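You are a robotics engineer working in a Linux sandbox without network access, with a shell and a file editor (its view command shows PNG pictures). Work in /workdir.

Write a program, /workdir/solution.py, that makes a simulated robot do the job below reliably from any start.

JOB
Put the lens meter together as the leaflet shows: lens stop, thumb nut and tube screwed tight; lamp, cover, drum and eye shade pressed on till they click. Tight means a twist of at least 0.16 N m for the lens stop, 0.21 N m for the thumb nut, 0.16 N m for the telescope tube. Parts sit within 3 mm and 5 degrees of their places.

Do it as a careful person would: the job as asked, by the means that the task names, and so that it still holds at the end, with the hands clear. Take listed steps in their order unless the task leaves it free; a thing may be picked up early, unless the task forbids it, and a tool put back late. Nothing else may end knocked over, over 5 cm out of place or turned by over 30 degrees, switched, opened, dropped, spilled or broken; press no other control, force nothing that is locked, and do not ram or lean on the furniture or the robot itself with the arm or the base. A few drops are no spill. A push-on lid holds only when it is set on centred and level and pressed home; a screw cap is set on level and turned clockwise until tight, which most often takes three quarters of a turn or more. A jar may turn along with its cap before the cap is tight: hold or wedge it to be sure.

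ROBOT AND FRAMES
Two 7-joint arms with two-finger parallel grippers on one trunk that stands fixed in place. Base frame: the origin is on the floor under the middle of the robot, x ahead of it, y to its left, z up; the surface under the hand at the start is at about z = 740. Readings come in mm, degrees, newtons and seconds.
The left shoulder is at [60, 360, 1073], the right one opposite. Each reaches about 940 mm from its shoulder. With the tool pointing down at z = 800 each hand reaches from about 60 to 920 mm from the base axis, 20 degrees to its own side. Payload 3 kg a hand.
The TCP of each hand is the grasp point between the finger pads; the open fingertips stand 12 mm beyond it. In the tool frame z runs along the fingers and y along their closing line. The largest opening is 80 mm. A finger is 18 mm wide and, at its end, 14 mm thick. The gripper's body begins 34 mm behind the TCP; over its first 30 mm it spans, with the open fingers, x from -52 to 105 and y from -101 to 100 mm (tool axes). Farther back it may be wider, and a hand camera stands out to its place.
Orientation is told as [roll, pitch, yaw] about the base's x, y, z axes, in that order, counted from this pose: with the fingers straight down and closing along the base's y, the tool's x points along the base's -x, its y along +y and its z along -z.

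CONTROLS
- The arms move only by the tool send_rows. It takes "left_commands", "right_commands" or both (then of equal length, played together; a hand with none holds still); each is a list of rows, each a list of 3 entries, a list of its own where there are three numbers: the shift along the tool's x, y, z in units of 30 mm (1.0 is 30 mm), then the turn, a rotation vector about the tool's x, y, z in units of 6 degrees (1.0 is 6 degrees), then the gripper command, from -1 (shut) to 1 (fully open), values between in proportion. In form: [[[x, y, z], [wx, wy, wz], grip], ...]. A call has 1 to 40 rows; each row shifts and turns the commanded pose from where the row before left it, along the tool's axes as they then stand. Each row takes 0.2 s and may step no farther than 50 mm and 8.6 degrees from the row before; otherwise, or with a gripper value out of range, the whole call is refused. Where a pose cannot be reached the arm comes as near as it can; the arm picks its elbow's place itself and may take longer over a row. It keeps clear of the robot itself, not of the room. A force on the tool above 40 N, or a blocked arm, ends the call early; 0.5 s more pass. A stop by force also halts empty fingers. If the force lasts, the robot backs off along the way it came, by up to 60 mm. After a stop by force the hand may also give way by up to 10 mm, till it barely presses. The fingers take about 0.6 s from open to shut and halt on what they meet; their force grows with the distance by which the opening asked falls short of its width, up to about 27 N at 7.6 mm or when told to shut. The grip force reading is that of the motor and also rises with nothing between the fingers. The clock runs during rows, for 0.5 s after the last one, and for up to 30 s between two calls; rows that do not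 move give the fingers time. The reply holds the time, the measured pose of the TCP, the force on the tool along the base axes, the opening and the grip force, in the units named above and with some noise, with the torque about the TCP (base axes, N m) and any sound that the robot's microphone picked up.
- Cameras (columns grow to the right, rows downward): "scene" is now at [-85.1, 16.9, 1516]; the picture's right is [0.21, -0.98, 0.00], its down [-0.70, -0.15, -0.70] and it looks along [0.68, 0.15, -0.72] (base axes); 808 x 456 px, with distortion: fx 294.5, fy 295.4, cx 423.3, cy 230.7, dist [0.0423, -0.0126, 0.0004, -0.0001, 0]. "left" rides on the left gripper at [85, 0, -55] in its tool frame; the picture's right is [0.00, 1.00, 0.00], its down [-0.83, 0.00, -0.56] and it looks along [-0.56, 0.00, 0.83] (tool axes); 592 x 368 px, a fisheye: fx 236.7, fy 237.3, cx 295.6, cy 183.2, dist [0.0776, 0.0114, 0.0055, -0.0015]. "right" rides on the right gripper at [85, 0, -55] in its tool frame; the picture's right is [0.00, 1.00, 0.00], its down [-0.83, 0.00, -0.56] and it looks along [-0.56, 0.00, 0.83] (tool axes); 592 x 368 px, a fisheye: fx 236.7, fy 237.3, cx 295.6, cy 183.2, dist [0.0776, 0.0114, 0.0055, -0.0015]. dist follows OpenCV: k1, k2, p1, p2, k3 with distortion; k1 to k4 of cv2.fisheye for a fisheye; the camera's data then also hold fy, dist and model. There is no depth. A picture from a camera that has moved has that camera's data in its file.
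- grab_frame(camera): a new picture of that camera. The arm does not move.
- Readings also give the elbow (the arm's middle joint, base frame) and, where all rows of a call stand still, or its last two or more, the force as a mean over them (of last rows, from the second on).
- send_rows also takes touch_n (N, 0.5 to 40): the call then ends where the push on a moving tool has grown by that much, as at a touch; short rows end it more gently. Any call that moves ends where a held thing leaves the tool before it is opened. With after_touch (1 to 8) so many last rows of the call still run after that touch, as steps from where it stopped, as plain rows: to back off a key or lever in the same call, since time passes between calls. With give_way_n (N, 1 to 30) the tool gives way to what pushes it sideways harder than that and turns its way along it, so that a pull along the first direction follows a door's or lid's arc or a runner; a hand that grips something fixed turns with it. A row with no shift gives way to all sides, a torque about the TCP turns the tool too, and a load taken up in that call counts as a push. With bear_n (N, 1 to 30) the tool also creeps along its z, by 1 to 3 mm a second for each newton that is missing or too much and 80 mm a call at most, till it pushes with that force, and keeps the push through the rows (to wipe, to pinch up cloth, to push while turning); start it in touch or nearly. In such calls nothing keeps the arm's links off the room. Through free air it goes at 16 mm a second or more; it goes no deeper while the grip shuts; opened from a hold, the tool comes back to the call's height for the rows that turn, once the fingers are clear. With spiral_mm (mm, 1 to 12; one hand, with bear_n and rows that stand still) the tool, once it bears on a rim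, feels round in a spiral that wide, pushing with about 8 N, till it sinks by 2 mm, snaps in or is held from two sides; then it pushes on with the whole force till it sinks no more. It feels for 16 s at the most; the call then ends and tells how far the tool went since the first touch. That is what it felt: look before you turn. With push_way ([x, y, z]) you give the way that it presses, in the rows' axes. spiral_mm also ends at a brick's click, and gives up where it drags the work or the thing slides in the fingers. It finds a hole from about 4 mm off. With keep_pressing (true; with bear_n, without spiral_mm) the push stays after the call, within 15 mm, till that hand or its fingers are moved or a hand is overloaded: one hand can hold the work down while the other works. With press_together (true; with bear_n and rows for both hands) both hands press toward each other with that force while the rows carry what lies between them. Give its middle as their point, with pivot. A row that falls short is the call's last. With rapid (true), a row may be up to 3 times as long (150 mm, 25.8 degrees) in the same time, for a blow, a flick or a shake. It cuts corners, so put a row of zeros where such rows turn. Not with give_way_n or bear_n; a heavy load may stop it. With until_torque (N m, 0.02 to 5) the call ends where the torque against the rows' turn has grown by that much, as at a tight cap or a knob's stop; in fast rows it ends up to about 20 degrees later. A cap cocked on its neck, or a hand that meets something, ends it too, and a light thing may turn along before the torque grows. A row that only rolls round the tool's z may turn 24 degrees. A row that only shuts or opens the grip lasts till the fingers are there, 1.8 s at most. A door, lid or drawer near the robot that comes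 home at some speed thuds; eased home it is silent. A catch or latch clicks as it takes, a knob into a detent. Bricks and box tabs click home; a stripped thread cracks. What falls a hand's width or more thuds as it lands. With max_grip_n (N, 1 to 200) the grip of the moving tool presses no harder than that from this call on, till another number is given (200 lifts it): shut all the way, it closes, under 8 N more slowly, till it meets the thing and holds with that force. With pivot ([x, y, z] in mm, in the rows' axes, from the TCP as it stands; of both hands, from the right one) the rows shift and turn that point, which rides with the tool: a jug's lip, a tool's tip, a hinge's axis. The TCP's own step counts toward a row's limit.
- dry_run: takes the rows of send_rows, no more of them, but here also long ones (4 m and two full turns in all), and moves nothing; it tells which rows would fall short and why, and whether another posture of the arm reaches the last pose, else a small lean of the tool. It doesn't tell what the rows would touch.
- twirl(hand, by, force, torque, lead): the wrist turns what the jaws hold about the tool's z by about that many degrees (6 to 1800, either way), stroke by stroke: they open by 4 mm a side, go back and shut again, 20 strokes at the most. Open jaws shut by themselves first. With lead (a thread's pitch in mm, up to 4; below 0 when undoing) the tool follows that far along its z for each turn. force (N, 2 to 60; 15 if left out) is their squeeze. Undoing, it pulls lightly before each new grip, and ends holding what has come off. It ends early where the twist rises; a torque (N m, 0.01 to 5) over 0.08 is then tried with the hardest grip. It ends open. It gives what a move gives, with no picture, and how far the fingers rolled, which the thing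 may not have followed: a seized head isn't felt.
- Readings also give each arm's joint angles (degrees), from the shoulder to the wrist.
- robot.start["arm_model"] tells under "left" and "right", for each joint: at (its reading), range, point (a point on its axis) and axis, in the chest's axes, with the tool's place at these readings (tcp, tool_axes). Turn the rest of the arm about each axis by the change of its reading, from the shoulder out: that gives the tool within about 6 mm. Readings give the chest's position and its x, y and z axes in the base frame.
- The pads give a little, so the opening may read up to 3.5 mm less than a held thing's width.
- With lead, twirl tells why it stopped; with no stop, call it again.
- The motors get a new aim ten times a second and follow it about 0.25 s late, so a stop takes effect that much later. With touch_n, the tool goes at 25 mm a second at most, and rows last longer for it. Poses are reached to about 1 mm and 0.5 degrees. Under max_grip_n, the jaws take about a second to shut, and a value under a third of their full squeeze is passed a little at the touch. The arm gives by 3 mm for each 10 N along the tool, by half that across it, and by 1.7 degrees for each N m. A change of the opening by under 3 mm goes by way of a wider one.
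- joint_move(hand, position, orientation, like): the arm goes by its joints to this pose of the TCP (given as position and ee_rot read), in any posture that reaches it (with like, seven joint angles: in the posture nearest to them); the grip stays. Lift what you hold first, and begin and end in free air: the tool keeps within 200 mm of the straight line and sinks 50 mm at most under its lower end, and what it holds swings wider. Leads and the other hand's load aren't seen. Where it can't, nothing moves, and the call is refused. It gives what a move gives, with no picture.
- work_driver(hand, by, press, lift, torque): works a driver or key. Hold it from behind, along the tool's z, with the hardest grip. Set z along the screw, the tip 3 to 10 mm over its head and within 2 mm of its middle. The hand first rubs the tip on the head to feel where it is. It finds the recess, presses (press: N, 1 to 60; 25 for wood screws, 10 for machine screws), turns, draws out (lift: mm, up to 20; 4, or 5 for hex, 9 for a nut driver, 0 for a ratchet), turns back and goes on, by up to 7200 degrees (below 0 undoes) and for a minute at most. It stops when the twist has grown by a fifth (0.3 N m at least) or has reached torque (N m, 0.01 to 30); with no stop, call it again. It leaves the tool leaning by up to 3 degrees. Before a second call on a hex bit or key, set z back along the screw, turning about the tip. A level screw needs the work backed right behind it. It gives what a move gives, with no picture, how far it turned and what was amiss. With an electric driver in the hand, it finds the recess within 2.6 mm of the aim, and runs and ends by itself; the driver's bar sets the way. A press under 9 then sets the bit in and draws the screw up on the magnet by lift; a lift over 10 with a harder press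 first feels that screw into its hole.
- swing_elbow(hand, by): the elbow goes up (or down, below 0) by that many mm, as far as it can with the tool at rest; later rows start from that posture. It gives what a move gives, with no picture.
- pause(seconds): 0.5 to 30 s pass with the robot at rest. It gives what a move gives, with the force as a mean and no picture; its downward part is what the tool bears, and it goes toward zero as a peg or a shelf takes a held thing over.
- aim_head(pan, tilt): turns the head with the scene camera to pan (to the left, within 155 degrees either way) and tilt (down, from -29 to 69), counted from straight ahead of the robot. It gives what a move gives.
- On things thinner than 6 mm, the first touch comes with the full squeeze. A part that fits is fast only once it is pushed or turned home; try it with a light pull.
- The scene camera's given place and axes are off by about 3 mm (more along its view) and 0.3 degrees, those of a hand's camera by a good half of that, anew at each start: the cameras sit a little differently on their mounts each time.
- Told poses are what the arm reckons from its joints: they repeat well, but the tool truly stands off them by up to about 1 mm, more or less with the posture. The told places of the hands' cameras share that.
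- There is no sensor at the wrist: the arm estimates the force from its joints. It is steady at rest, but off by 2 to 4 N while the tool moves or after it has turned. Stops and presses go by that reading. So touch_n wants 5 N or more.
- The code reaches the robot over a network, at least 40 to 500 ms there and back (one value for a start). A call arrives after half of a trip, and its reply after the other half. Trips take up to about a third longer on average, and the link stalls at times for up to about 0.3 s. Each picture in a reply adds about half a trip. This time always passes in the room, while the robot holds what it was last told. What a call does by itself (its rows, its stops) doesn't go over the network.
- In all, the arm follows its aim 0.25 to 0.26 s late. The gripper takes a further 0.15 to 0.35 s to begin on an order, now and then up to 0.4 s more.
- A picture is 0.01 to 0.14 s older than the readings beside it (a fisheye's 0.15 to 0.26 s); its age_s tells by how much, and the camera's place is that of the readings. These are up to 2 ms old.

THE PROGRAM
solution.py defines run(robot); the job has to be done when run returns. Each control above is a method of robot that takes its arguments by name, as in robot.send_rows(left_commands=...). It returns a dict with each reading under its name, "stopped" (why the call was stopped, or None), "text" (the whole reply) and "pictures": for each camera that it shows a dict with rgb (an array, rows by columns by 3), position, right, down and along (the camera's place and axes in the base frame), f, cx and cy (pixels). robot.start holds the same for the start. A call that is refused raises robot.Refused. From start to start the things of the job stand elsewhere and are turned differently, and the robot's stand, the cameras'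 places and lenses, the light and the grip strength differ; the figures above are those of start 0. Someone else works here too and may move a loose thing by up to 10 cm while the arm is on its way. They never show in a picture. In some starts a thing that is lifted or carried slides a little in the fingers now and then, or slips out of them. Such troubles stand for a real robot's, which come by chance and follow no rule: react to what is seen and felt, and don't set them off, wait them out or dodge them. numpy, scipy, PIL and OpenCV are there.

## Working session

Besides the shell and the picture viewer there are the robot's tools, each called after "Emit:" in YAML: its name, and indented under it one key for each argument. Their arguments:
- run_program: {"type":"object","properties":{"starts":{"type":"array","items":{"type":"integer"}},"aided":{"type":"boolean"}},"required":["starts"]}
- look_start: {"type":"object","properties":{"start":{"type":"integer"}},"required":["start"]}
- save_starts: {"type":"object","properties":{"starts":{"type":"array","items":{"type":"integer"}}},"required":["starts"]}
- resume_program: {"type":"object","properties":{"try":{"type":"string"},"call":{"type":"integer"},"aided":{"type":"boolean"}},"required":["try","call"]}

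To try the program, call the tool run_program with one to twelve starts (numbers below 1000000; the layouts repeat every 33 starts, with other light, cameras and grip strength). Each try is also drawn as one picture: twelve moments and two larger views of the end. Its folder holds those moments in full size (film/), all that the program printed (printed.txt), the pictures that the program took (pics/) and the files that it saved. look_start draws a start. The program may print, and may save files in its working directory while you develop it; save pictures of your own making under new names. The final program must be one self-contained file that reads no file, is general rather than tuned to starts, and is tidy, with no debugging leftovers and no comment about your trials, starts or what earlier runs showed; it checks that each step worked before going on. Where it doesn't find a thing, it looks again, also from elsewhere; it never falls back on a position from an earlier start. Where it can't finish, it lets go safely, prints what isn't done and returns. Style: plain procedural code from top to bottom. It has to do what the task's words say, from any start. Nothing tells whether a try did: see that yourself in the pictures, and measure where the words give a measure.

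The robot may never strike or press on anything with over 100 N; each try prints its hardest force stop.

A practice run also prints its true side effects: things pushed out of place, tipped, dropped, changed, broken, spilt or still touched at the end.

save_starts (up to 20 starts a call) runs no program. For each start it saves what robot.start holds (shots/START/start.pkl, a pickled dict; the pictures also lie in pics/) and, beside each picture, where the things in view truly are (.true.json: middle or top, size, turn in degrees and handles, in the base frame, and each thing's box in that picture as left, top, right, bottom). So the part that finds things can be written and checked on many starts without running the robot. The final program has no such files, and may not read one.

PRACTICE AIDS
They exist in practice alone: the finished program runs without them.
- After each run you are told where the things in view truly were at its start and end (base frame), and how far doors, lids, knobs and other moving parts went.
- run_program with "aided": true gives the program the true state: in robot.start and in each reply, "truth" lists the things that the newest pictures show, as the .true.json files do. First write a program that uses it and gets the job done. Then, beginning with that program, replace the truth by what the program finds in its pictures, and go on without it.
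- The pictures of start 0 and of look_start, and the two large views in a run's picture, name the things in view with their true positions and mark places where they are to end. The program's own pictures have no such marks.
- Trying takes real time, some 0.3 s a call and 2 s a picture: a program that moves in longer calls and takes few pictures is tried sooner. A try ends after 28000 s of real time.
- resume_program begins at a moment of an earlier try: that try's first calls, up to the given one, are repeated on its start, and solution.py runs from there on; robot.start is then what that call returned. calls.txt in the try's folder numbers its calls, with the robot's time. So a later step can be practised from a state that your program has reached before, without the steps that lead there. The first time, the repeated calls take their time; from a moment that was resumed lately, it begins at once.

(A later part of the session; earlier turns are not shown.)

```bash
cd /workdir && cat src/a_model.py src/c_find.py
```

```text
"""Put the hand lens meter together as its leaflet shows.

Lengths are in mm and angles in degrees; a pose is a 4 x 4 matrix.
"""
import contextlib
import itertools

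import cv2
import numpy as np
from scipy.spatial import ConvexHull
from scipy.spatial.transform import Rotation

# ---------------------------------------------------------------- shapes

# A solid is (form, x, y, a, b, bottom, top, paint). A "box" is a by b wide and
# a "cone" has radius a below and b above; a "slot" or "bore" is a hollow of such a
# form in the solids just before it.
SHAPES = {
    "mat": [("box", 0, 0, 300, 680, -0.5, 0, "mat")],
    "leaflet": [("box", 1, 0, 2, 421, 0, 297, "cream")],
    "finger pads": [("box", 0.4, side * 44.1, 17.5, 8.2, -5.6, 10, "black") for side in (-1, 1)],
    "base": [
        ("box", 0, 0, 152, 186, 1, 40, "cream"),
        ("box", -43, -69, 47, 23, 40, 43, "black"),
        ("box", 0, 71, 66, 38, 40, 124, "cream"),
        ("cone", 0, 71, 4, 4, 124, 166, None),
        ("cone", -24, 71, 3, 3, 124, 136, None),
        ("cone", 24, 71, 3, 3, 124, 136, None),
        ("cone", 0, -7, 11, 11, 40, 65, None),
        ("cone", -42, 30, 5.5, 5.5, 40, 88, None),
        ("cone", 42, 30, 5.5, 5.5, 40, 88, None),
        ("cone", -42, 30, 3, 3, 88, 102, None),
        ("cone", 42, 30, 3, 3, 88, 102, None),
        ("box", 58, 5, 15.6, 15.6, 40, 72, "cream"),
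        ("box", 58, 5, 10, 10, 72, 96, None),
        ("cone", -54, -11, 4, 4, 40, 51, None),
        ("box", 58, -42, 25.6, 63.6, 40, 45, "cream"),
        ("slot", 58, -42, 19.2, 57.2, 40, 45, None),
        ("bore", -54, -69, 7.5, 7.5, 10, 43, None),
        ("bore", -32, -69, 7.5, 7.5, 10, 43, None),
        ("bore", 0, -7, 6.4, 6.4, 45, 65, "black"),
    ],
    "lamp": [("cone", 0, 0, 8, 8, 13, 24, "green"), ("cone", 0, 0, 6, 6, 0, 13, "brass")],
    "battery": [("cone", 0, 0, 7, 7, 0, 31, "green"), ("cone", 0, 0, 7, 7, 31, 48, "brass")],
    "wheel": [("cone", 0, 0, 28, 28, 0, 12, "white"), ("bore", 0, 0, 11.6, 11.6, 0, 12, None)],
    "cover": [("box", 0, 0, 53.2, 29.2, 0, 22.8, "blue"), ("slot", 0, 0, 48, 24, 0, 20, None)],
    "drum": [("cone", 0, 0, 16.5, 16.5, 0, 20, "orange"), ("bore", 0, 0, 4.4, 4.4, 0, 12, None)],
    "stop": [
        ("cone", 0, 0, 16.6, 16.6, 0, 29, "black"),
        ("cone", 0, 0, 16.6, 7, 29, 45, "black"),
    ],
    "table": [
        ("box", 0, 0, 112, 14, 0, 18, "teal"),
        ("bore", -42, 0, 3.5, 3.5, 0, 18, None),
        ("bore", 42, 0, 3.5, 3.5, 0, 18, None),
    ],
    "pad": [("box", 0, 0, 18, 56, 0, 14, None), ("box", 0, 0, 15, 53, 14, 14.6, "purple")],
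    "arm": [
        ("box", 0, 0, 20, 20, 0, 20, "yellow"),
        ("box", 0, -43, 16, 66, 0, 12, "yellow"),
        ("slot", 0, 0, 10.8, 10.8, 0, 20, None),
        ("bore", 0, -28, 2.4, 2.4, 0, 12, None),
        ("bore", 0, -47, 2.4, 2.4, 0, 12, None),
        ("bore", 0, -66, 2.4, 2.4, 0, 12, None),
    ],
    "pin": [("cone", 0, 0, 5, 5, 11.5, 25.6, "red"), ("cone", 0, 0, 2, 2, 0, 11.5, None)],
    "bridge": [
        ("box", 0, 0, 72, 42, 0, 26, "cream"),
        ("box", 0, -41.5, 32, 41, 0, 10, "cream"),
        ("cone", 0, -78, 20, 20, 0, 10, "cream"),
        ("bore", 0, -78, 13.4, 13.4, 0, 10, None),
        ("bore", 0, 0, 4.7, 4.7, 0, 26, None),
        ("bore", -24, 0, 3.4, 3.4, 0, 26, None),
        ("bore", 24, 0, 3.4, 3.4, 0, 26, None),
    ],
    "tube": [
        ("cone", 0, 0, 16, 16, 9, 45, "steel"),
        ("cone", 0, 0, 12.5, 12.5, 0, 9, "brass"),
        ("bore", 0, 0, 11, 11, 0, 45, "black"),
    ],
    "nut": [
        ("cone", 0, 0, 15, 15, 5, 15, "brass"),
        ("cone", 0, 0, 8, 8, 0, 5, "brass"),
        ("bore", 0, 0, 4.3, 4.3, 0, 15, None),
    ],
    "eyepiece": [
        ("cone", 0, 0, 14.8, 14.8, 13.5, 26, "blue"),
        ("cone", 0, 0, 10, 10, 0, 13.5, "steel"),
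        ("cone", 0, 0, 12, 12, 26, 32, "black"),
        ("bore", 0, 0, 8.3, 8.3, 31.9, 32, None),
    ],
    "shade": [
        ("cone", 0, 0, 15.8, 15.8, 0, 7, "black"),
        ("cone", 0, 0, 15.8, 19, 7, 15, "black"),
        ("bore", 0, 0, 12.5, 17, 7, 15, "black"),
        ("bore", 0, 0, 12.5, 12.5, 0, 7, "black"),
    ],
}

# The room that a leaning leaflet takes up on its stand, as a flight of steps behind its foot.
STAND = [("box", 45 + 0.52 * top, 0, 100, 422, 0, top, None) for top in range(10, 271, 10)]

# The bench and its fittings, counted from the mat: the top, the rack, the neighbours'
# work, the scrap tray, the wall, and the fronts, temples and tips of two pairs of glasses.
WALL = 374
FIXTURES = [
    ("box", 200, 0, 760, 2400, -30, 0, None),
    ("box", -111, 205, 44, 198, 0, 19, None),
    ("box", 30, -750, 200, 200, 0, 45, None),
    ("box", 200, -750, 160, 200, 0, 230, None),
    ("box", -70, 640, 150, 190, 0, 150, None),
    ("box", -55, 590, 145, 395, 0, 35, None),
    ("box", WALL + 100, 0, 200, 2400, 0, 900, None),
    *[("box", x, -560, 144, 22, 0, 44, None) for x in (-57, 120)],
    *[("box", x + side * 70, -497, 8, 110, 0, 10, None) for x in (-57, 120) for side in (-1, 1)],
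    *[("box", x + side * 65, -427, 9, 32, 0, 24, None) for x in (-57, 120) for side in (-1, 1)],
]

# About where the meter's leaflet and the neighbours' one stand, counted from the mat.
LEAFLETS = [(165, -171), (84, 612)]

# The hand behind its fingers, in the tool frame: body, plug, camera and wrist.
HAND = [
    ("box", 0, 0, 41, 204, -46, -34, None),
    ("box", 0, 0, 52, 206, -70, -46, None),
    ("box", 0, 0, 64, 206, -126, -70, None),
    ("box", -39, 0, 28, 44, -84, -43, None),
    ("box", 93, 0, 46, 48, -100, -46, None),
    ("box", 50, 0, 40, 44, -105, -68, None),
    ("box", -45, 0, 88, 52, -155, -112, None),
    ("box", 0, 0, 90, 90, -250, -105, None),
]

ROUND = {"lamp", "battery", "wheel", "drum", "stop", "pin", "tube", "nut", "eyepiece", "shade"}
LOPSIDED = {"arm", "bridge"}

# What is known so far: the robot, its last readings and where things are.
NOW = {}

# ---------------------------------------------------------------- poses

TABLE_Z = 740.0
DECK = 40.0
DOWN = np.diag([-1.0, 1.0, -1.0, 1.0])


def shift(x=0.0, y=0.0, z=0.0):
    pose = np.eye(4)
    pose[:3, 3] = x, y, z
    return pose


def turn(x=0.0, y=0.0, z=0.0):
    pose = np.eye(4)
    pose[:3, :3] = cv2.Rodrigues(np.radians([x, y, z]))[0]
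    return pose


def inverse(pose):
    return np.linalg.inv(pose)


def carry(pose, points):
    return np.asarray(points, float) @ pose[:3, :3].T + pose[:3, 3]


def unit(vectors):
    return vectors / (np.linalg.norm(vectors, axis=-1, keepdims=True) + 1e-12)


def turn_of(pose):
    return Rotation.from_matrix(pose[:3, :3]).as_rotvec(degrees=True)


def apart(a, b):
    """Distance and angle between two poses."""
    return np.linalg.norm(a[:3, 3] - b[:3, 3]), np.linalg.norm(turn_of(inverse(a) @ b))


def hollow(solid):
    return solid[0] in ("bore", "slot")


def square(solid):
    return solid[0] in ("box", "slot")


# ---------------------------------------------------------------- colours

# Log brightness against the mat and its spread; red over green and blue over
# yellow; the spread of these two along and across the hue.
PAINTS = {
    "mat": (-0.1, 0.25, -0.09, 0.14, 0.05, 0.035),
    "cream": (0.25, 0.3, 0.02, -0.09, 0.028, 0.018),
    "white": (0.45, 0.22, 0.0, -0.01, 0.022, 0.02),
    "steel": (-0.1, 0.4, -0.01, 0.03, 0.08, 0.035),
    "black": (-1.2, 0.33, -0.02, 0.05, 0.13, 0.07),
    "brass": (-0.2, 0.5, 0.17, -0.7, 0.24, 0.07),
    "yellow": (0.0, 0.45, 0.14, -0.92, 0.25, 0.07),
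    "orange": (-0.2, 0.4, 0.53, -0.84, 0.22, 0.08),
    "red": (-0.4, 0.35, 0.82, -0.42, 0.27, 0.1),
    "purple": (-0.3, 0.35, 0.37, 0.47, 0.17, 0.08),
    "blue": (-0.45, 0.4, -0.36, 0.7, 0.18, 0.09),
    "teal": (-0.4, 0.45, -0.6, 0.35, 0.17, 0.08),
    "green": (-0.7, 0.55, -0.45, -0.1, 0.15, 0.14),
}


def tones(view):
    logs = np.log(cv2.GaussianBlur(view["rgb"], (0, 0), 0.7) + 10)
    return logs @ np.float32([[1 / 3, 1, -0.5], [1 / 3, -1, -0.5], [1 / 3, 0, 1]])


def likeness(view, paint):
    """For each pixel, from 0 to 1, how much it looks like the paint."""
    if paint not in view:
        light, light_spread, red, blue, along, across = PAINTS[paint]
        hue = unit(np.array([red, blue]))
        scale = np.float32([[1 / light_spread, 0, 0], [0, *hue / along], [0, *hue[::-1] * [-1, 1] / across]])
        off = (tones(view) - np.float32(NOW["cast"][view["name"]] + [light, red, blue])) @ scale.T
        view[paint] = 1 / (1 + ((off ** 2).sum(2) / 5) ** 2)
    return view[paint]


def edge_maps(view):
    """For eight directions of the normal, how much each pixel looks like an edge."""
    if "edges" not in view:
        logs = np.log(cv2.GaussianBlur(view["rgb"], (0, 0), 0.8) + 40)
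        east, south = cv2.Sobel(logs, -1, 1, 0) / 8, cv2.Sobel(logs, -1, 0, 1) / 8
        slope = [np.linalg.norm(east * float(np.cos(t)) + south * float(np.sin(t)), axis=2)
                 for t in np.arange(8) * np.pi / 8]
        clear = np.maximum(np.array(slope) - 1.5 * np.roll(slope, 4, 0), 0)
        view["edges"] = np.uint8(255 * np.minimum(1, 1.25 * clear / (clear + 0.03)))
    return view["edges"]


def lattice(xs, ys, z=0.0):
    return np.stack(np.broadcast_arrays(*np.meshgrid(xs, ys, indexing="ij"), z), -1).astype(float)


def learn_cast(views):
    """Take each camera's brightness and colour cast from how it shows the mat."""
    points = carry(NOW["mat"], lattice(np.arange(-140, 141, 10), np.arange(-330, 331, 10))).reshape(-1, 3)
    for name in {view["name"] for view in views}:
        seen = [sample(tones(view), to_pixels(view, points)[None])[0][unhidden(view, points, [own_hand(view)])]
                for view in views if view["name"] == name]
        seen = np.vstack(seen)
        bluer = seen[seen[:, 2] > np.percentile(seen[:, 2], 75) - 0.07]
        NOW["cast"][name] = np.median(bluer, 0) - [0, *PAINTS["mat"][2:4]]


# ---------------------------------------------------------------- finding things

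# Patches by which a thing is first noticed: paint, middle, least and most area.
MARKS = {
    "base": [("black", (-43, -69, 43), 200, 1600), ("blue", (-43, -69, 55), 400, 2900)],
    "lamp": [("green", (0, 0, 19), 60, 500)],
    "battery": [("green", (0, 0, 14), 60, 750), ("brass", (0, 0, 41), 70, 520)],
    "wheel": [("white", (0, 0, 8), 500, 3000)],
    "cover": [("blue", (0, 0, 11), 400, 2900)],
    "drum": [("orange", (0, 0, 10), 300, 1600)],
    "stop": [("black", (0, 0, 20), 400, 2200)],
    "table": [("teal", (0, 0, 9), 200, 3500)],
    "pad": [("purple", (0, 0, 14), 150, 1200)],
    "arm": [("yellow", (0, -28, 8), 500, 2700)],
    "pin": [("red", (0, 0, 19), 35, 330)],
    "bridge": [("cream", (0, -22, 16), 1500, 8000), ("black", (0, 0, 25), 15, 110)],
    "tube": [("black", (0, 0, 44), 100, 600), ("brass", (0, 0, 3), 60, 600)],
    "nut": [("brass", (0, 0, 10), 250, 1200), ("yellow", (0, 0, 10), 250, 1200)],
    "eyepiece": [("blue", (0, 0, 20), 100, 1300)],
    "shade": [("black", (0, 0, 8), 300, 1800)],
}


def find_mat(views):
    """The pose of the blue work mat, or None."""
    points = lattice(np.arange(100, 1200, 5), np.arange(-1000, 1000, 5), TABLE_Z)
    blue = np.zeros(points.shape[:2], np.float32)
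    for view in views:
        tone, pixels = tones(view), to_pixels(view, points)
        grey = np.median(tone[tone[..., 0] > np.percentile(tone[..., 0], 45)], 0)
        light, red, bluish = np.moveaxis(sample(tone, pixels) - grey, -1, 0)
        like = (light > -0.8) & (red < -0.03) & (bluish > 0.09) & (bluish < 0.4) & in_picture(view, pixels)
        blue = np.maximum(blue, like)
    best, pose = 0.3, None
    for yaw in range(-44, 45, 2):
        x, y, _ = np.moveaxis(abs(carry(turn(z=-yaw), lattice(*[np.arange(-400, 401, 5)] * 2))), -1, 0)
        inside, around = (x <= 150) & (y <= 340), (x <= 180) & (y <= 370)
        cover = cv2.filter2D(blue, -1, np.float32(2.0 * inside - around) / inside.sum())
        if cover.max() > best:
            best, pose = cover.max(), shift(*points.reshape(-1, 3)[cover.argmax()]) @ turn(z=yaw)
    return pose


def solids_of(kind):
    """A thing's solids; those of the base take in all that sits on it."""
    fitted = NOW["fitted"] if kind == "base" else []
    return SHAPES[kind] + [(s[0], s[1] + x, s[2] + y, s[3], s[4], s[5] + z, s[6] + z, s[7])
                           for part, (x, y, z) in fitted for s in SHAPES[part]]


def corners(kind):
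    return creases([solid for solid in SHAPES[kind] if not hollow(solid)], 2.0)[:, :3]


def middle(kind):
    solids = [solid for solid in SHAPES[kind] if not hollow(solid)]
    weights = [s[3] * s[4] * (s[6] - s[5]) * (1 if square(s) else np.pi) * (1 + (s[7] == "brass")) for s in solids]
    return np.average([(s[1], s[2], (s[5] + s[6]) / 2) for s in solids], 0, weights)


def rests(kind):
    """The poses in which a part can lie on a level surface at z = 0, upright first."""
    planes, centre = ConvexHull(corners(kind)).equations, middle(kind)
    downs, poses = [np.array([0, 0, -1.0])], [np.eye(4)]
    for plane in planes[np.argsort(-planes[:, :3] @ centre - planes[:, 3])]:
        foot = centre - (plane[:3] @ centre + plane[3]) * plane[:3]
        down = np.array([np.hypot(*plane[:2]), 0, plane[2]]) if kind in ROUND else plane[:3]
        if (planes[:, :3] @ foot + planes[:, 3]).max() < 0.05 and max(np.dot(downs, down)) < 0.9:
            axis = unit(np.cross(down, [0, 0, -1]) + [0, 1e-6, 0])
            downs.append(down)
            poses.append(shift(z=-plane[3]) @ turn(*axis * np.degrees(np.arccos(np.clip(-down[2], -1, 1)))))
    return poses


def nearest_rest(kind, pose):
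    return max(rests(kind), key=lambda rest: rest[2, :3] @ pose[2, :3])


def match(view, kind, pose, screens, moves):
    """How well the view shows the thing at the pose shifted by each move, and how much of it is in sight."""
    solids, screens, eye = solids_of(kind), [own_hand(view), *screens], eye_pose(view)[:3, 3]
    if kind == "finger pads":
        screens = []
    points, pixels, normals, share = outline(view, solids, pose, screens)
    if share < 0.2 or len(points) < 8:
        return np.zeros(len(moves)), 0.0

    def moved(points):
        at = to_pixels(view, points)
        slopes = np.stack([to_pixels(view, points + axis) - at for axis in np.eye(3)])
        at = np.rint(at + np.tensordot(moves, slopes, 1)).astype(int)
        return at[..., 1].clip(0, view["rgb"].shape[0] - 1), at[..., 0].clip(0, view["rgb"].shape[1] - 1)

    ways = np.rint(np.arctan2(normals[:, 1], normals[:, 0]) * 8 / np.pi).astype(int) % 8
    edges = edge_maps(view)[(ways, *moved(points))].mean(1) / 255
    low, high = pixels.min(0), pixels.max(0)
    step = max(1.0, np.sqrt(np.prod(high - low)) / 20)
    rim = int(np.ceil(2.5 / step)) + 1
    area = lattice(*[np.arange(a - rim * step, b + rim * step, step) for a, b in zip(low, high)])
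    rays = to_rays(view, area[..., :2].reshape(-1, 2))
    depth, which = cast(solids, pose, eye, rays)
    surface = eye + rays * np.where(which < 0, np.linalg.norm(points.mean(0) - eye), depth)[:, None]
    seen = unhidden(view, surface, screens)
    paints = np.array([solid[7] or "" for solid in solids] + [""])[which]
    inside = [likeness(view, paint)[moved(surface[seen & (paints == paint)])] for paint in set(paints[seen]) - {""}]
    shape = np.uint8(which >= 0).reshape(area.shape[:2])
    beyond = cv2.dilate(shape, None, iterations=rim) > cv2.dilate(shape, None, iterations=rim - 1)
    beyond = beyond.ravel() & seen
    if not inside or not beyond.any():
        return np.zeros(len(moves)), 0.0
    spill = likeness(view, MARKS[kind][0][0] if kind in MARKS else solids[0][7])[moved(surface[beyond])].mean(1)
    return np.sqrt(edges * np.hstack(inside).mean(1)) * (1 - 0.7 * spill), share


def evidence(views, kind, pose, screens):
    """How well the views show the thing at the pose, by its colours and by how exactly its edges lie."""
    edges = fit(solids_of(kind), pose, views, [0.3, 0.3, 0, 0, 0, 0], (1.5, 1.5), screens=screens)[1]
    return (best_match(views, kind, [pose], screens, spread(0.6, 3))[0] + edges) / 2


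def presence(view, kind, pose, screens):
    """How well one view shows the thing at the pose; 1 if too little of that place is in sight to tell."""
    scores, share = match(view, kind, pose, screens, spread(0.6, 3))
    return max(scores.max(), evidence([view], kind, pose, screens)) if share else 1.0


def nearest_views(views, point, screens, count):
    views = [view for view in views if unhidden(view, point[None], [own_hand(view), *screens])[0]]
    return sorted(views, key=lambda view: np.linalg.norm(eye_pose(view)[:3, 3] - point))[:count]


def spread(reach, count=11, heights=(0,)):
    """Shifts by up to reach along x and y, at each of the heights."""
    return np.array(list(itertools.product(*[np.linspace(-reach, reach, count)] * 2, heights)))


def best_match(views, kind, poses, screens, moves):
    """The best score and pose among the poses, each shifted by each of the moves."""
    best = 0.0, poses[0]
    for pose in poses:
        results = [match(view, kind, pose, screens, moves) for view in views]
        scores = sum(score * share for score, share in results) / max(0.8, sum(share for _, share in results))
        if np.max(scores) > best[0]:
            best = scores.max(), shift(*moves[scores.argmax()]) @ pose
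    return best


def spun(pose, point, angle):
    """The pose turned about the vertical through a point."""
    return shift(*point) @ turn(z=angle) @ shift(*-np.asarray(point)) @ pose


def on_bench(point):
    x, y, _ = carry(inverse(NOW["mat"]), point)
    behind = [carry(inverse(foot), point) for foot in NOW["leaflets"]]
    return -210 < x < WALL and -620 < y < 560 and not any(back > 0 and abs(side) < 205 for back, side, _ in behind)


def noticed(views, kind, rest, screens, within):
    """Places of the patches that could be marks of the thing lying in a rest, with their views and marks."""
    found = []
    for paint, mark, least, most in MARKS[kind]:
        for view, level in itertools.product(views, (0.5, 0.75)):
            _, _, sizes, centres = cv2.connectedComponentsWithStats(np.uint8(likeness(view, paint) > level))
            eye, rays = eye_pose(view)[:3, 3], to_rays(view, centres)
            depth = (carry(rest, mark)[2] - eye[2]) / np.minimum(rays[:, 2], -1e-3)
            places, areas = eye + rays * depth[:, None], sizes[:, 4] * (depth / view["f"]) ** 2
            likely = (areas > least) & (areas < most) & (sizes[:, 4] > 6) & (depth < 520)
            for i in np.flatnonzero(likely & unhidden(view, places, [own_hand(view), *screens])):
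                if within(places[i]):
                    found.append((depth[i], places[i], view, mark))
    kept = []
    for _, place, view, mark in sorted(found, key=lambda entry: entry[0]):
        if all(np.linalg.norm(place - other[0]) > 6 or mark != other[2] for other in kept):
            kept.append((place, view, mark))
    return kept


def even(kind, pose):
    """Whether a thing in this pose looks the same from all sides."""
    return kind in ROUND and abs(pose[2, 2]) > 0.99


def refined(views, kind, pose, screens, reach=7):
    """The score and the pose of a thing that lies about at the pose."""
    centre, yaws = carry(pose, middle(kind)), [0] if even(kind, pose) else range(-8, 9, 2)
    near = nearest_views(views, centre, screens, 3) or views[-1:]
    pose = best_match(near, kind, [spun(pose, centre, yaw) for yaw in yaws], screens, spread(reach))[1]
    slack = [3, 3, 0, 0, 0, 0 if even(kind, pose) else 4]
    pose = fit(solids_of(kind), pose, near, slack, (3, 2, 1.5), shift(*centre), screens)[0]
    return best_match(near, kind, [pose], screens, spread(0.5, 5))[0], pose


def candidates(views, kind, poses, screens, within=on_bench):
    """Scores and poses of what looks like the thing in one of the resting poses."""
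    found = []
    for rest in poses:
        rough, kept = [], []
        for place, view, mark in noticed(views, kind, rest, screens, within):
            pose = shift(*place - carry(rest, mark)) @ rest
            tries = [spun(pose, place, yaw) for yaw in range(0, 1 if even(kind, rest) else 360, 12)]
            rough.append(best_match([view], kind, tries, screens, spread(9)))
        for score, pose in sorted(rough, key=lambda entry: -entry[0])[:10]:
            if score > 0.3 and not any(np.all(np.less(apart(pose, other), (5, 15))) for other in kept):
                kept.append(pose)
        found += [refined(views, kind, pose, screens) for pose in kept]
    return found


def crossings(views, kind, screens, within):
    """Places, at any height, where two views show a patch that could be a mark of the thing; each with its mark."""
    found = []
    for (paint, mark, least, most), view, level in itertools.product(MARKS[kind], views, (0.4, 0.7)):
        _, _, sizes, centres = cv2.connectedComponentsWithStats(np.uint8(likeness(view, paint) > level))
        eye, rays = eye_pose(view)[:3, 3], to_rays(view, centres)
        depths = (TABLE_Z + np.arange(3, 170, 1.5) - eye[2]) / np.minimum(rays[:, 2:], -0.1)
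        places, areas = eye + rays[:, None] * depths[..., None], sizes[:, 4:] * (depths / view["f"]) ** 2
        known = np.min([cast(solids, pose, eye, rays)[0] for solids, pose in [own_hand(view), *screens]], 0)
        support = sum(sample(cv2.GaussianBlur(likeness(other, paint), (0, 0), 0.6 * np.sqrt(least)),
                             to_pixels(other, places)) for other in views if other is not view)
        support = support * (areas > 0.6 * least) * (areas < most) * (depths < known[:, None] - 4)
        for row, weights in zip(places, support):
            if weights.max() > 0.35 and within(row[weights.argmax()]):
                found.append((weights.max(), np.average(row, 0, weights > 0.85 * weights.max()), mark))
    groups = []
    for _, place, mark in sorted(found, key=lambda entry: -entry[0]):
        near = [places for places, other in groups if other == mark and np.linalg.norm(place - places[0]) < 14]
        if near:
            near[0].append(place)
        else:
            groups.append(([place], mark))
    return [(np.median(places, 0), mark) for places, mark in sorted(groups, key=lambda group: -len(group[0]))[:3]]


def attitudes(kind):
    """Turns that between them come within about 15 degrees of any in which a thing may lie."""
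    rolls = [0] if kind in ROUND else np.arange(0, 360 if kind in LOPSIDED else 180, 22.5)
    return [turn(z=yaw) @ turn(y=tilt) @ turn(z=roll) for tilt in np.arange(0, 181, 22.5) for roll in rolls
            for yaw in np.linspace(0, 360, int(16 * np.sin(np.radians(tilt))) + 2)[1:]]


def freed(views, kind, pose, screens, reaches):
    """The pose fitted with no surface taken for granted."""
    frame = shift(*carry(pose, middle(kind)))
    return fit(SHAPES[kind], pose, views, [4, 4, 4, 12, 12, 12], reaches, frame, screens)[0]


def tumbled(views, kind, screens, within):
    """Poses of what looks like the thing, lying at any height and in any way."""
    found, moves = [], spread(6, 5, np.linspace(-6, 6, 5))
    for place, mark in crossings(views, kind, screens, within):
        poses = [shift(*place) @ attitude @ shift(*np.negative(mark)) for attitude in attitudes(kind)]
        for some, count in ((nearest_views(views, place, screens, 1), len(poses) // 4), (views, 12)):
            rough = [best_match(some, kind, [pose], screens, moves) for pose in poses]
            order = np.argsort([-score for score, _ in rough])[:count]
            poses = [poses[i] for i in order]
        found += [freed(views, kind, rough[i][1], screens, (9, 7, 5, 4)) for i in order if rough[i][0] > 0.2]
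    return found


def ticks(views, pose, height):
    """How plainly the wheel's rim shows ticks at this height."""
    t = np.radians(np.arange(360))
    ring, total = carry(pose, np.c_[28 * np.cos(t), 28 * np.sin(t), height + 0 * t]), 0.0
    for view in views:
        light = sample(tones(view), to_pixels(view, ring)[None])[0, :, 0]
        facing = (unit(eye_pose(view)[:3, 3] - ring) * unit(ring - ring.mean(0))).sum(1)
        seen = unhidden(view, ring, [own_hand(view), *standing()]) & (facing > 0.3)
        total += abs(2 * light - np.roll(light, 4) - np.roll(light, -4))[seen].sum()
    return total


def side_shown(views, kind, pose):
    """For a part whose outline is the same upside down: how much speaks for this side being up."""
    if kind == "wheel":
        return ticks(views, pose, 3) * (1 + 0.15 * pose[2, 2])
    if kind == "table":
        return pose[2, 2]
    return sum((edge_pulls(view, SHAPES[kind], pose, [own_hand(view), *standing()], 1.5, pose)[2] - 0.25).sum()
               for view in views)


def settled(views, kind, pose):
    """A freely fitted pose with the right side up, evened out if the part lies about flat."""
    if kind in ("wheel", "cover", "drum", "table"):
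        pose = max(pose, pose @ shift(*2 * middle(kind)) @ turn(y=180), key=lambda one: side_shown(views, kind, one))
    if kind in ROUND:
        pose = pose @ turn(z=np.degrees(np.arctan2(-pose[2, 1], -pose[2, 0])))
    tilt = np.cross(pose[2, :3], nearest_rest(kind, pose)[2, :3])
    if np.linalg.norm(np.cross(corners(kind) - middle(kind), tilt), axis=1).max() < 3:
        pose = pose @ shift(*middle(kind)) @ turn(*-np.degrees(tilt)) @ shift(*-middle(kind))
    height = carry(pose, corners(kind))[:, 2].min() - TABLE_Z
    return shift(z=-height if height < 2 else DECK - height if abs(height - DECK + 1) < 3 else 1) @ pose


def calibrate(views):
    """Correct a hand camera's told place by where its pictures show the open fingers."""
    hand = views[0]["name"]
    moves = spread(4.5, 19, np.linspace(-4.5, 4.5, 19))
    scores = sum(match(view, "finger pads", view["tool"], [], moves @ view["tool"][:3, :3].T)[0] for view in views)
    off = moves[scores.argmax()]
    for reach in (2, 1.5, 1.5, 1.5):
        pulls = [edge_pulls(view, SHAPES["finger pads"], view["tool"] @ shift(*off), [], reach, view["tool"])
                 for view in views]
        off = off + np.linalg.solve(sum(p[0] for p in pulls)[:3, :3] + np.eye(3), sum(p[1] for p in pulls)[:3])
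    NOW["mount"][hand] = shift(*-off) @ NOW["mount"][hand]
```

```bash
cd /workdir && cat src/d_room.py src/e_move.py
```

```text
# ---------------------------------------------------------------- room for the hand

MARGINS = (1, 2, 4, 7, 11, 16)


def standing(but=None):
    """The meter and the loose parts, as a list of (solids, pose)."""
    loose = [(SHAPES[part["kind"]], part["pose"]) for part in NOW["loose"] if part is not but]
    return loose + ([(solids_of("base"), NOW["base"])] if NOW["base"] is not None else [])


def forget(part):
    """Strike a part from the loose ones, and keep a trace of where it was."""
    NOW["loose"] = [other for other in NOW["loose"] if other is not part]
    NOW["traces"].insert(0, (part["kind"], carry(part["pose"], middle(part["kind"]))))


def slices(solid):
    """A solid that narrows toward its top, cut into layers."""
    form, x, y, a, b, bottom, top, paint = solid
    if form != "cone" or a <= b:
        return [solid]
    radii, levels = np.linspace(a, b, 6), np.linspace(bottom, top, 6)
    return [(form, x, y, *radii[i:i + 2], *levels[i:i + 2], paint) for i in range(5)]


def relief(but=None):
    """Maps of how high things stand on the bench, widened by each of the margins."""
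    things = [(FIXTURES, NOW["mat"]), *[(STAND, foot) for foot in NOW["leaflets"]], *standing(but)]
    layers = [carry(pose, creases([layer], max(1.0, layer[3] / 50))[:, :3])
              for solids, pose in things for solid in solids if not hollow(solid) for layer in slices(solid)]
    heights = np.zeros((1300, 2200), np.float32)
    for points in sorted(layers, key=lambda points: points[:, 2].max()):
        hull = cv2.convexHull(np.int32(np.rint(points[:, 1::-1] + [1100, 0])))
        cv2.fillConvexPoly(heights, hull, points[:, 2].max())
    maps = []
    for growth in np.diff((0, *MARGINS)):
        heights = cv2.dilate(heights, cv2.getStructuringElement(cv2.MORPH_ELLIPSE, (2 * growth + 1,) * 2))
        maps.append(heights)
    return maps


def skin(solids, step):
    """Points all over the faces of boxes."""
    found = []
    for _, x, y, a, b, bottom, top, _ in solids:
        ends = (x - a / 2, x + a / 2), (y - b / 2, y + b / 2), (bottom, top)
        points = np.stack(np.meshgrid(*[np.linspace(*end, int(np.ptp(end) / step) + 2) for end in ends]), -1)
        outer = np.ones(points.shape[:3], bool)
        outer[1:-1, 1:-1, 1:-1] = False
        found.append(points[outer])
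    return np.vstack(found)


def fingers(opening):
    return skin([("box", 0, side * (opening + thick) / 2, wide, thick, back, front, None) for side in (-1, 1)
                 for wide, thick, back, front in ((18, 14, 2, 12), (19, 18, -10, 2), (20, 22, -20, -10),
                                                  (21, 26.5, -34, -20))], 5)


def cells(points):
    return np.int32(points[..., 0] + 0.5).clip(0, 1299), np.int32(points[..., 1] + 1100.5).clip(0, 2199)


def sunk(heights, poses, points):
    """For each pose, how far the points that ride with it reach down into a height map."""
    depths = []
    for some in np.array_split(np.float32(poses), len(poses) // 50 + 1):
        carried = (some[:, :3, :3] @ np.float32(points).T + some[:, :3, 3:]).swapaxes(1, 2)
        depths.append((heights[cells(carried)] - carried[..., 2]).max(1))
    return np.concatenate(depths)


def crowding(maps, poses, opening):
    """For each tool pose, a cost that grows as the hand nears things; infinite where it meets them."""
    body, tips = skin(HAND, 7), fingers(opening)
    cost = np.zeros(len(poses))
    near_tips = near_body = np.arange(len(poses))
    for heights, margin, tip_cost, body_cost in zip(maps[::-1], MARGINS[::-1], (0.05, 0.1, 0.4, 1.2, 3, np.inf),
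                                                    (0.2, 0.4, 1, 3, 8, np.inf)):
        near_tips, near_body = [some[sunk(heights, poses[some], points) > -clear]
                                for some, points, clear in ((near_tips, tips, 1), (near_body, body, margin))]
        cost[near_tips] += tip_cost
        cost[near_body] += body_cost
    return cost


# ---------------------------------------------------------------- reach of the arms


def yaw_of(poses):
    """The turn of a tool about the vertical, told by its closing line."""
    return np.degrees(np.arctan2(-poses[..., 0, 1], poses[..., 1, 1]))


def wrapped(angles):
    return (angles + 180) % 360 - 180


def side_of(hand):
    return 1 if hand == "left" else -1


def shoulder(hand):
    return carry(NOW["chest"], NOW["arms"][hand]["point"][0])


def bearing(hand, poses):
    away = poses[..., :3, 3] - shoulder(hand)
    return np.degrees(np.arctan2(away[..., 1], away[..., 0]))


def wound(hand, poses):
    """The yaw of tool poses, counted so that the wrist can turn straight from one to another."""
    middle_yaw = bearing(hand, poses) - 45 * side_of(hand)
    return middle_yaw + wrapped(yaw_of(poses) - middle_yaw)


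def chain(hand, angles):
    """For rows of joint angles: the joints' points, their axes and the tool's pose."""
    arm = NOW["arms"][hand]
    pose, points, axes = np.tile(NOW["chest"], (len(angles), 1, 1)), [], []
    for change, point, axis in zip((angles - arm["at"]).T, arm["point"], arm["axis"]):
        points.append(pose[:, :3, :3] @ point + pose[:, :3, 3])
        axes.append(pose[:, :3, :3] @ axis)
        step = np.tile(np.eye(4), (len(angles), 1, 1))
        step[:, :3, :3] = Rotation.from_rotvec(np.outer(change, axis), degrees=True).as_matrix()
        step[:, :3, 3] = point - step[:, :3, :3] @ point
        pose = pose @ step
    return np.stack(points, 1), np.stack(axes, 1), pose @ arm["tool"]


def postures(hand, poses):
    """Joint angles, elbow up, for tool poses, and whether each is reached."""
    limits, side = np.array(NOW["arms"][hand]["range"]).T, side_of(hand)
    angles = np.tile([0.0, 30, 0, 100, 0, 50, 0], (len(poses), 1))
    angles[:, 0] = -side * bearing(hand, poses)
    angles[:, 6] = side * (wound(hand, poses) - bearing(hand, poses))
    ease = np.array([1, 1, 0.35, 1, 1, 1, 1])
    for _ in range(14):
        points, axes, tools = chain(hand, angles)
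        turns = Rotation.from_matrix(poses[:, :3, :3] @ tools[:, :3, :3].swapaxes(1, 2)).as_rotvec()
        error = np.c_[(poses - tools)[:, :3, 3] / 300, turns]
        slopes = np.dstack([np.cross(axes, tools[:, None, :3, 3] - points) / 300, axes]) * ease[:, None]
        step = slopes @ np.linalg.solve(slopes.swapaxes(1, 2) @ slopes + 1e-3 * np.eye(6), error[..., None])
        step = np.degrees(step[..., 0]) * ease
        angles = np.clip(angles + step / np.maximum(1, abs(step).max(1, keepdims=True) / 20), *limits)
    return angles, abs(error).max(1) < 0.003


def strain(hand, maps, poses):
    """For each tool pose, a cost that grows near poses that failed and near the arm's limits; infinite beyond."""
    angles, reached = postures(hand, poses)
    low, high = np.array(NOW["arms"][hand]["range"]).T
    low[3] = 31
    spare = np.minimum(angles - low, high - angles)
    points = chain(hand, angles)[0]
    underside = 62 * unit(lattice(*[np.arange(-3, 4)] * 2, -2.5)).reshape(-1, 3)
    for share in (0, 0.2, 0.4, 0.6, 0.8):
        forearm = np.tile(np.eye(4), (len(poses), 1, 1))
        forearm[:, :3, 3] = points[:, 4] + share * (points[:, 3] - points[:, 4])
        reached &= sunk(maps[-1], forearm, underside) < -8
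    cost = (np.maximum(0, 1 - spare / 25) ** 2).sum(1) * 3 + (angles[:, 4] / 70) ** 2 + abs(angles[:, 6]) / 300
    cost += np.maximum(0, 20 - angles[:, 1]) / 20
    for failed in NOW["failed"][hand]:
        off = abs(poses - failed)
        cost += 3 * ((off[:, :2, 3].max(1) < 30) & (off[:, :3, :3].max((1, 2)) < 0.35))
    return np.where(reached & np.all(spare > [4, 4, 4, 1, 4, 4, 4], 1), cost, np.inf)


def trouble(hand, maps, poses, opening):
    cost = crowding(maps, poses, opening)
    free = np.isfinite(cost)
    if free.any():
        cost[free] += strain(hand, maps, poses[free])
    return cost
# ---------------------------------------------------------------- moving

HANDS = ("left", "right")


class Setback(Exception):
    """A step went otherwise than planned."""


def ask(control, **arguments):
    try:
        return getattr(NOW["robot"], control)(**arguments)
    except NOW["robot"].Refused as refusal:
        raise Setback(f"the robot refused {control} ({refusal})") from refusal


def call(control, **arguments):
    """Work a control, and note the readings and sounds that come back."""
    reply = NOW["reading"] = ask(control, **arguments)
    NOW["heard"] += " " + str(reply.get("heard", ""))
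    note_reply(control, arguments, reply)  #dbg
    return reply


def reading(hand, what):
    return np.array(NOW["reading"][f"{hand}_{what}"], float)


def tool(hand):
    pose = shift(*reading(hand, "position"))
    pose[:3, :3] = Rotation.from_euler("xyz", reading(hand, "ee_rot"), degrees=True).as_matrix()
    return pose @ DOWN


def look(hand):
    picture = ask("grab_frame", camera=hand)["pictures"][hand]
    return make_view(hand, picture, tool(hand), float(reading(hand, "gripper_width")))


def way(start, end, shares, spin=0.0):
    """Poses at shares of the straight way between two; of the turn, spin goes about the vertical."""
    rest = turn_of(inverse(start) @ turn(z=-spin) @ end)
    poses = np.array([turn(z=spin * share) @ start @ turn(*rest * share) for share in shares])
    poses[:, :3, 3] = start[:3, 3] + np.outer(shares, (end - start)[:3, 3])
    return poses


def eased(start, end, spin=0.0):
    """A way, cut into rows, that starts and ends gently."""
    distance = apart(start, end)[0]
    angle = np.hypot(spin, apart(start, turn(z=-spin) @ end)[1])
    count = int(np.ceil(max(distance / 30, angle / 5, 0.55 * np.sqrt(distance), 1)))
    return list(way(start, end, (1 - np.cos(np.pi * np.arange(1, count + 1) / count)) / 2, spin))


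def rows_through(hand, poses):
    steps = [inverse(one) @ two for one, two in zip([NOW["aim"][hand], *poses], poses)]
    grip = float(np.clip(NOW["opening"][hand] / 40 - 1, -1, 1))
    return [[(step[:3, 3] / 30).tolist(), (turn_of(step) / 6).tolist(), grip] for step in steps]


def play(hand, poses, **options):
    """Send the tool through the poses, one a row; give why it stopped early, if it did."""
    for first in range(0, len(poses), 40):
        some = poses[first:first + 40]
        reply = call("send_rows", **{f"{hand}_commands": rows_through(hand, some)}, **options)
        stopped = reply["stopped"] or ("out of reach" if any("out of reach" in name for name in reply) else None)
        NOW["aim"][hand] = tool(hand) if stopped else some[-1]
        if NOW["load"] and abs(reading(hand, "gripper_width") - NOW["load"]["width"]) > 4:
            raise Setback(f"the {NOW['load']['kind']} slipped")
        if stopped:
            return stopped
    return None


def follow(hand, poses):
    """Move through free air, where the measured pose also tells where the commanded one lies."""
    stopped = play(hand, poses + poses[-1:])
    distance, angle = apart(tool(hand), poses[-1])
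    note_miss(tool(hand), poses[-1])  #dbg
    NOW["aim"][hand] = way(NOW["aim"][hand], tool(hand), [0.2 if distance < 2 and angle < 1 else 1])[0]
    if stopped:
        play(hand, [shift(*np.clip(reading(hand, "wrist_force") / 2, -15, 15)) @ NOW["aim"][hand]])
    if stopped or distance > 8 or angle > 4:
        NOW["failed"][hand].append(poses[-1])
        raise Setback(f"the {hand} hand did not get where it was sent")


def push(hand, depth, force, step=2.0):
    """Go straight down (or up, below 0) by up to depth, till the push has grown by the force; tell whether it did."""
    start, count = NOW["aim"][hand], int(abs(depth) / step) + 1
    stopped = play(hand, [shift(z=-depth * (i + 1) / count) @ start for i in range(count)], touch_n=force)
    if stopped and "line" in stopped:
        NOW["aim"][hand] = shift(z=tool(hand)[2, 3] - start[2, 3]) @ start
    return bool(stopped)


def glide(hand, pose):
    follow(hand, eased(NOW["aim"][hand], pose))


def rise(hand, height):
    """Go straight up into free air, and take the pose reached there for the commanded one."""
    play(hand, eased(NOW["aim"][hand], shift(z=height) @ NOW["aim"][hand]))
    if apart(NOW["aim"][hand], tool(hand))[0] > 1.5:
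        NOW["aim"][hand] = tool(hand)


def set_fingers(hand, opening, **options):
    NOW["opening"][hand] = opening
    for _ in range(3):
        if not play(hand, [NOW["aim"][hand]] * 2, **options):
            break


def legs_through(hand, stops):
    """Legs of start, end and spin that lead by the stops, over all that stands there; none if the wall is too near."""
    heights, load = relief()[-1], NOW["load"]
    heights[heights > TABLE_Z + 500] = TABLE_Z
    points = np.vstack([skin(HAND, 12), fingers(80), fingers(20)])
    if load:
        points = np.vstack([points, carry(load["held"], corners(load["kind"]))])
    legs, at = [], NOW["aim"][hand]
    for start, end in zip([at, *stops], stops):
        spin = wound(hand, end) - wound(hand, start)
        path = way(start, end, np.linspace(0, 1, 50), spin)
        behind = [carry(inverse(NOW["mat"]) @ pose, points)[:, 0].max() for pose in path]
        if max(behind) > max(WALL - 13, behind[0], behind[-1]) + 2:
            return []
        level = (path[:, 2, 3] + sunk(heights, path, points)).max() + 18
        up, over = [shift(z=max(0, level - pose[2, 3])) @ pose for pose in (start, end)]
        legs, at = legs + [(at, up, 0), (up, over, spin)], over
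    return legs + [(at, stops[-1], 0)]


def falls_short(hand, legs):
    poses = []
    for start, end, spin in legs:
        poses += list(way(start, end, np.linspace(0, 1, int(abs(spin) / 30) + 3)[1:], spin))
    reply = ask("dry_run", **{f"{hand}_commands": rows_through(hand, poses)})
    [note("  dry", v[:200]) for k, v in reply.items() if "short" in k]  #dbg
    return bool(reply.get(f"{hand} hand would fall short"))


def eased_legs(legs):
    return [pose for leg in legs for pose in eased(*leg)]


def easy_pose(hand, heading, yaw, reach, height):
    """The tool pointing down, so far out from the shoulder."""
    return shift(*shoulder(hand)[:2], height) @ turn(z=heading) @ shift(reach) @ turn(z=yaw - heading) @ DOWN


def drawn_in(hand, pose, reach, height):
    """An easy pose on the same side as this one, with about the same yaw."""
    heading = side_of(hand) * np.clip(side_of(hand) * bearing(hand, pose), -55, 75)
    middle_yaw = heading - 45 * side_of(hand)
    return easy_pose(hand, heading, np.clip(wound(hand, pose), middle_yaw - 145, middle_yaw + 145), reach, height)


def move_joints(hand, pose, like):
    turned = Rotation.from_matrix((pose @ DOWN)[:3, :3]).as_euler("xyz", degrees=True)
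    call("joint_move", hand=hand, position=pose[:3, 3].tolist(), orientation=turned.tolist(), like=like.tolist())
    NOW["aim"][hand] = tool(hand)


def relax(hand):
    """Make the measured pose the commanded one, so that the hand presses on nothing."""
    with contextlib.suppress(Setback):
        move_joints(hand, tool(hand), reading(hand, "joint angles"))


def unwind(hand):
    """Bring the arm, high over the bench, back to its plain posture."""
    pose = drawn_in(hand, NOW["aim"][hand], 540, 1070)
    for _ in range(3):
        if play(hand, eased_legs(legs_through(hand, [pose]))) != "out of reach":
            break
        call("swing_elbow", hand=hand, by=-25)
    if tool(hand)[2, 3] > 1020:
        move_joints(hand, pose, postures(hand, pose[None])[0][0])


def travel(hand, goal, opening=None):
    """Go up as far as needed, across and down to the goal; by way of easy poses where the straight way won't do.

    The fingers take the new opening once they are clear of everything.
    """
    for attempt in range(2):
        if attempt or abs(reading(hand, "joint angles")[2]) > 80:
            unwind(hand)
        for stops in [], [drawn_in(hand, pose, 620, max(pose[2, 3], 860)) for pose in (NOW["aim"][hand], goal)]:
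            legs = legs_through(hand, [*stops, goal])
            if legs and not falls_short(hand, legs):
                if opening and opening != NOW["opening"][hand]:
                    play(hand, eased(*legs.pop(0)))
                    NOW["opening"][hand] = opening
                follow(hand, eased_legs(legs))
                return
    NOW["failed"][hand].append(goal)
    raise Setback(f"the {hand} hand finds no way")


def parking(hand):
    return easy_pose(hand, 50 * side_of(hand), 5 * side_of(hand), 620, 1040)


def park(hand):
    if apart(NOW["aim"][hand], parking(hand))[0] > 20:
        travel(hand, parking(hand))


def take_turn(hand):
    """Get the other hand out of this one's way."""
    park(HANDS[hand == "left"])
    NOW["hand"] = hand
```

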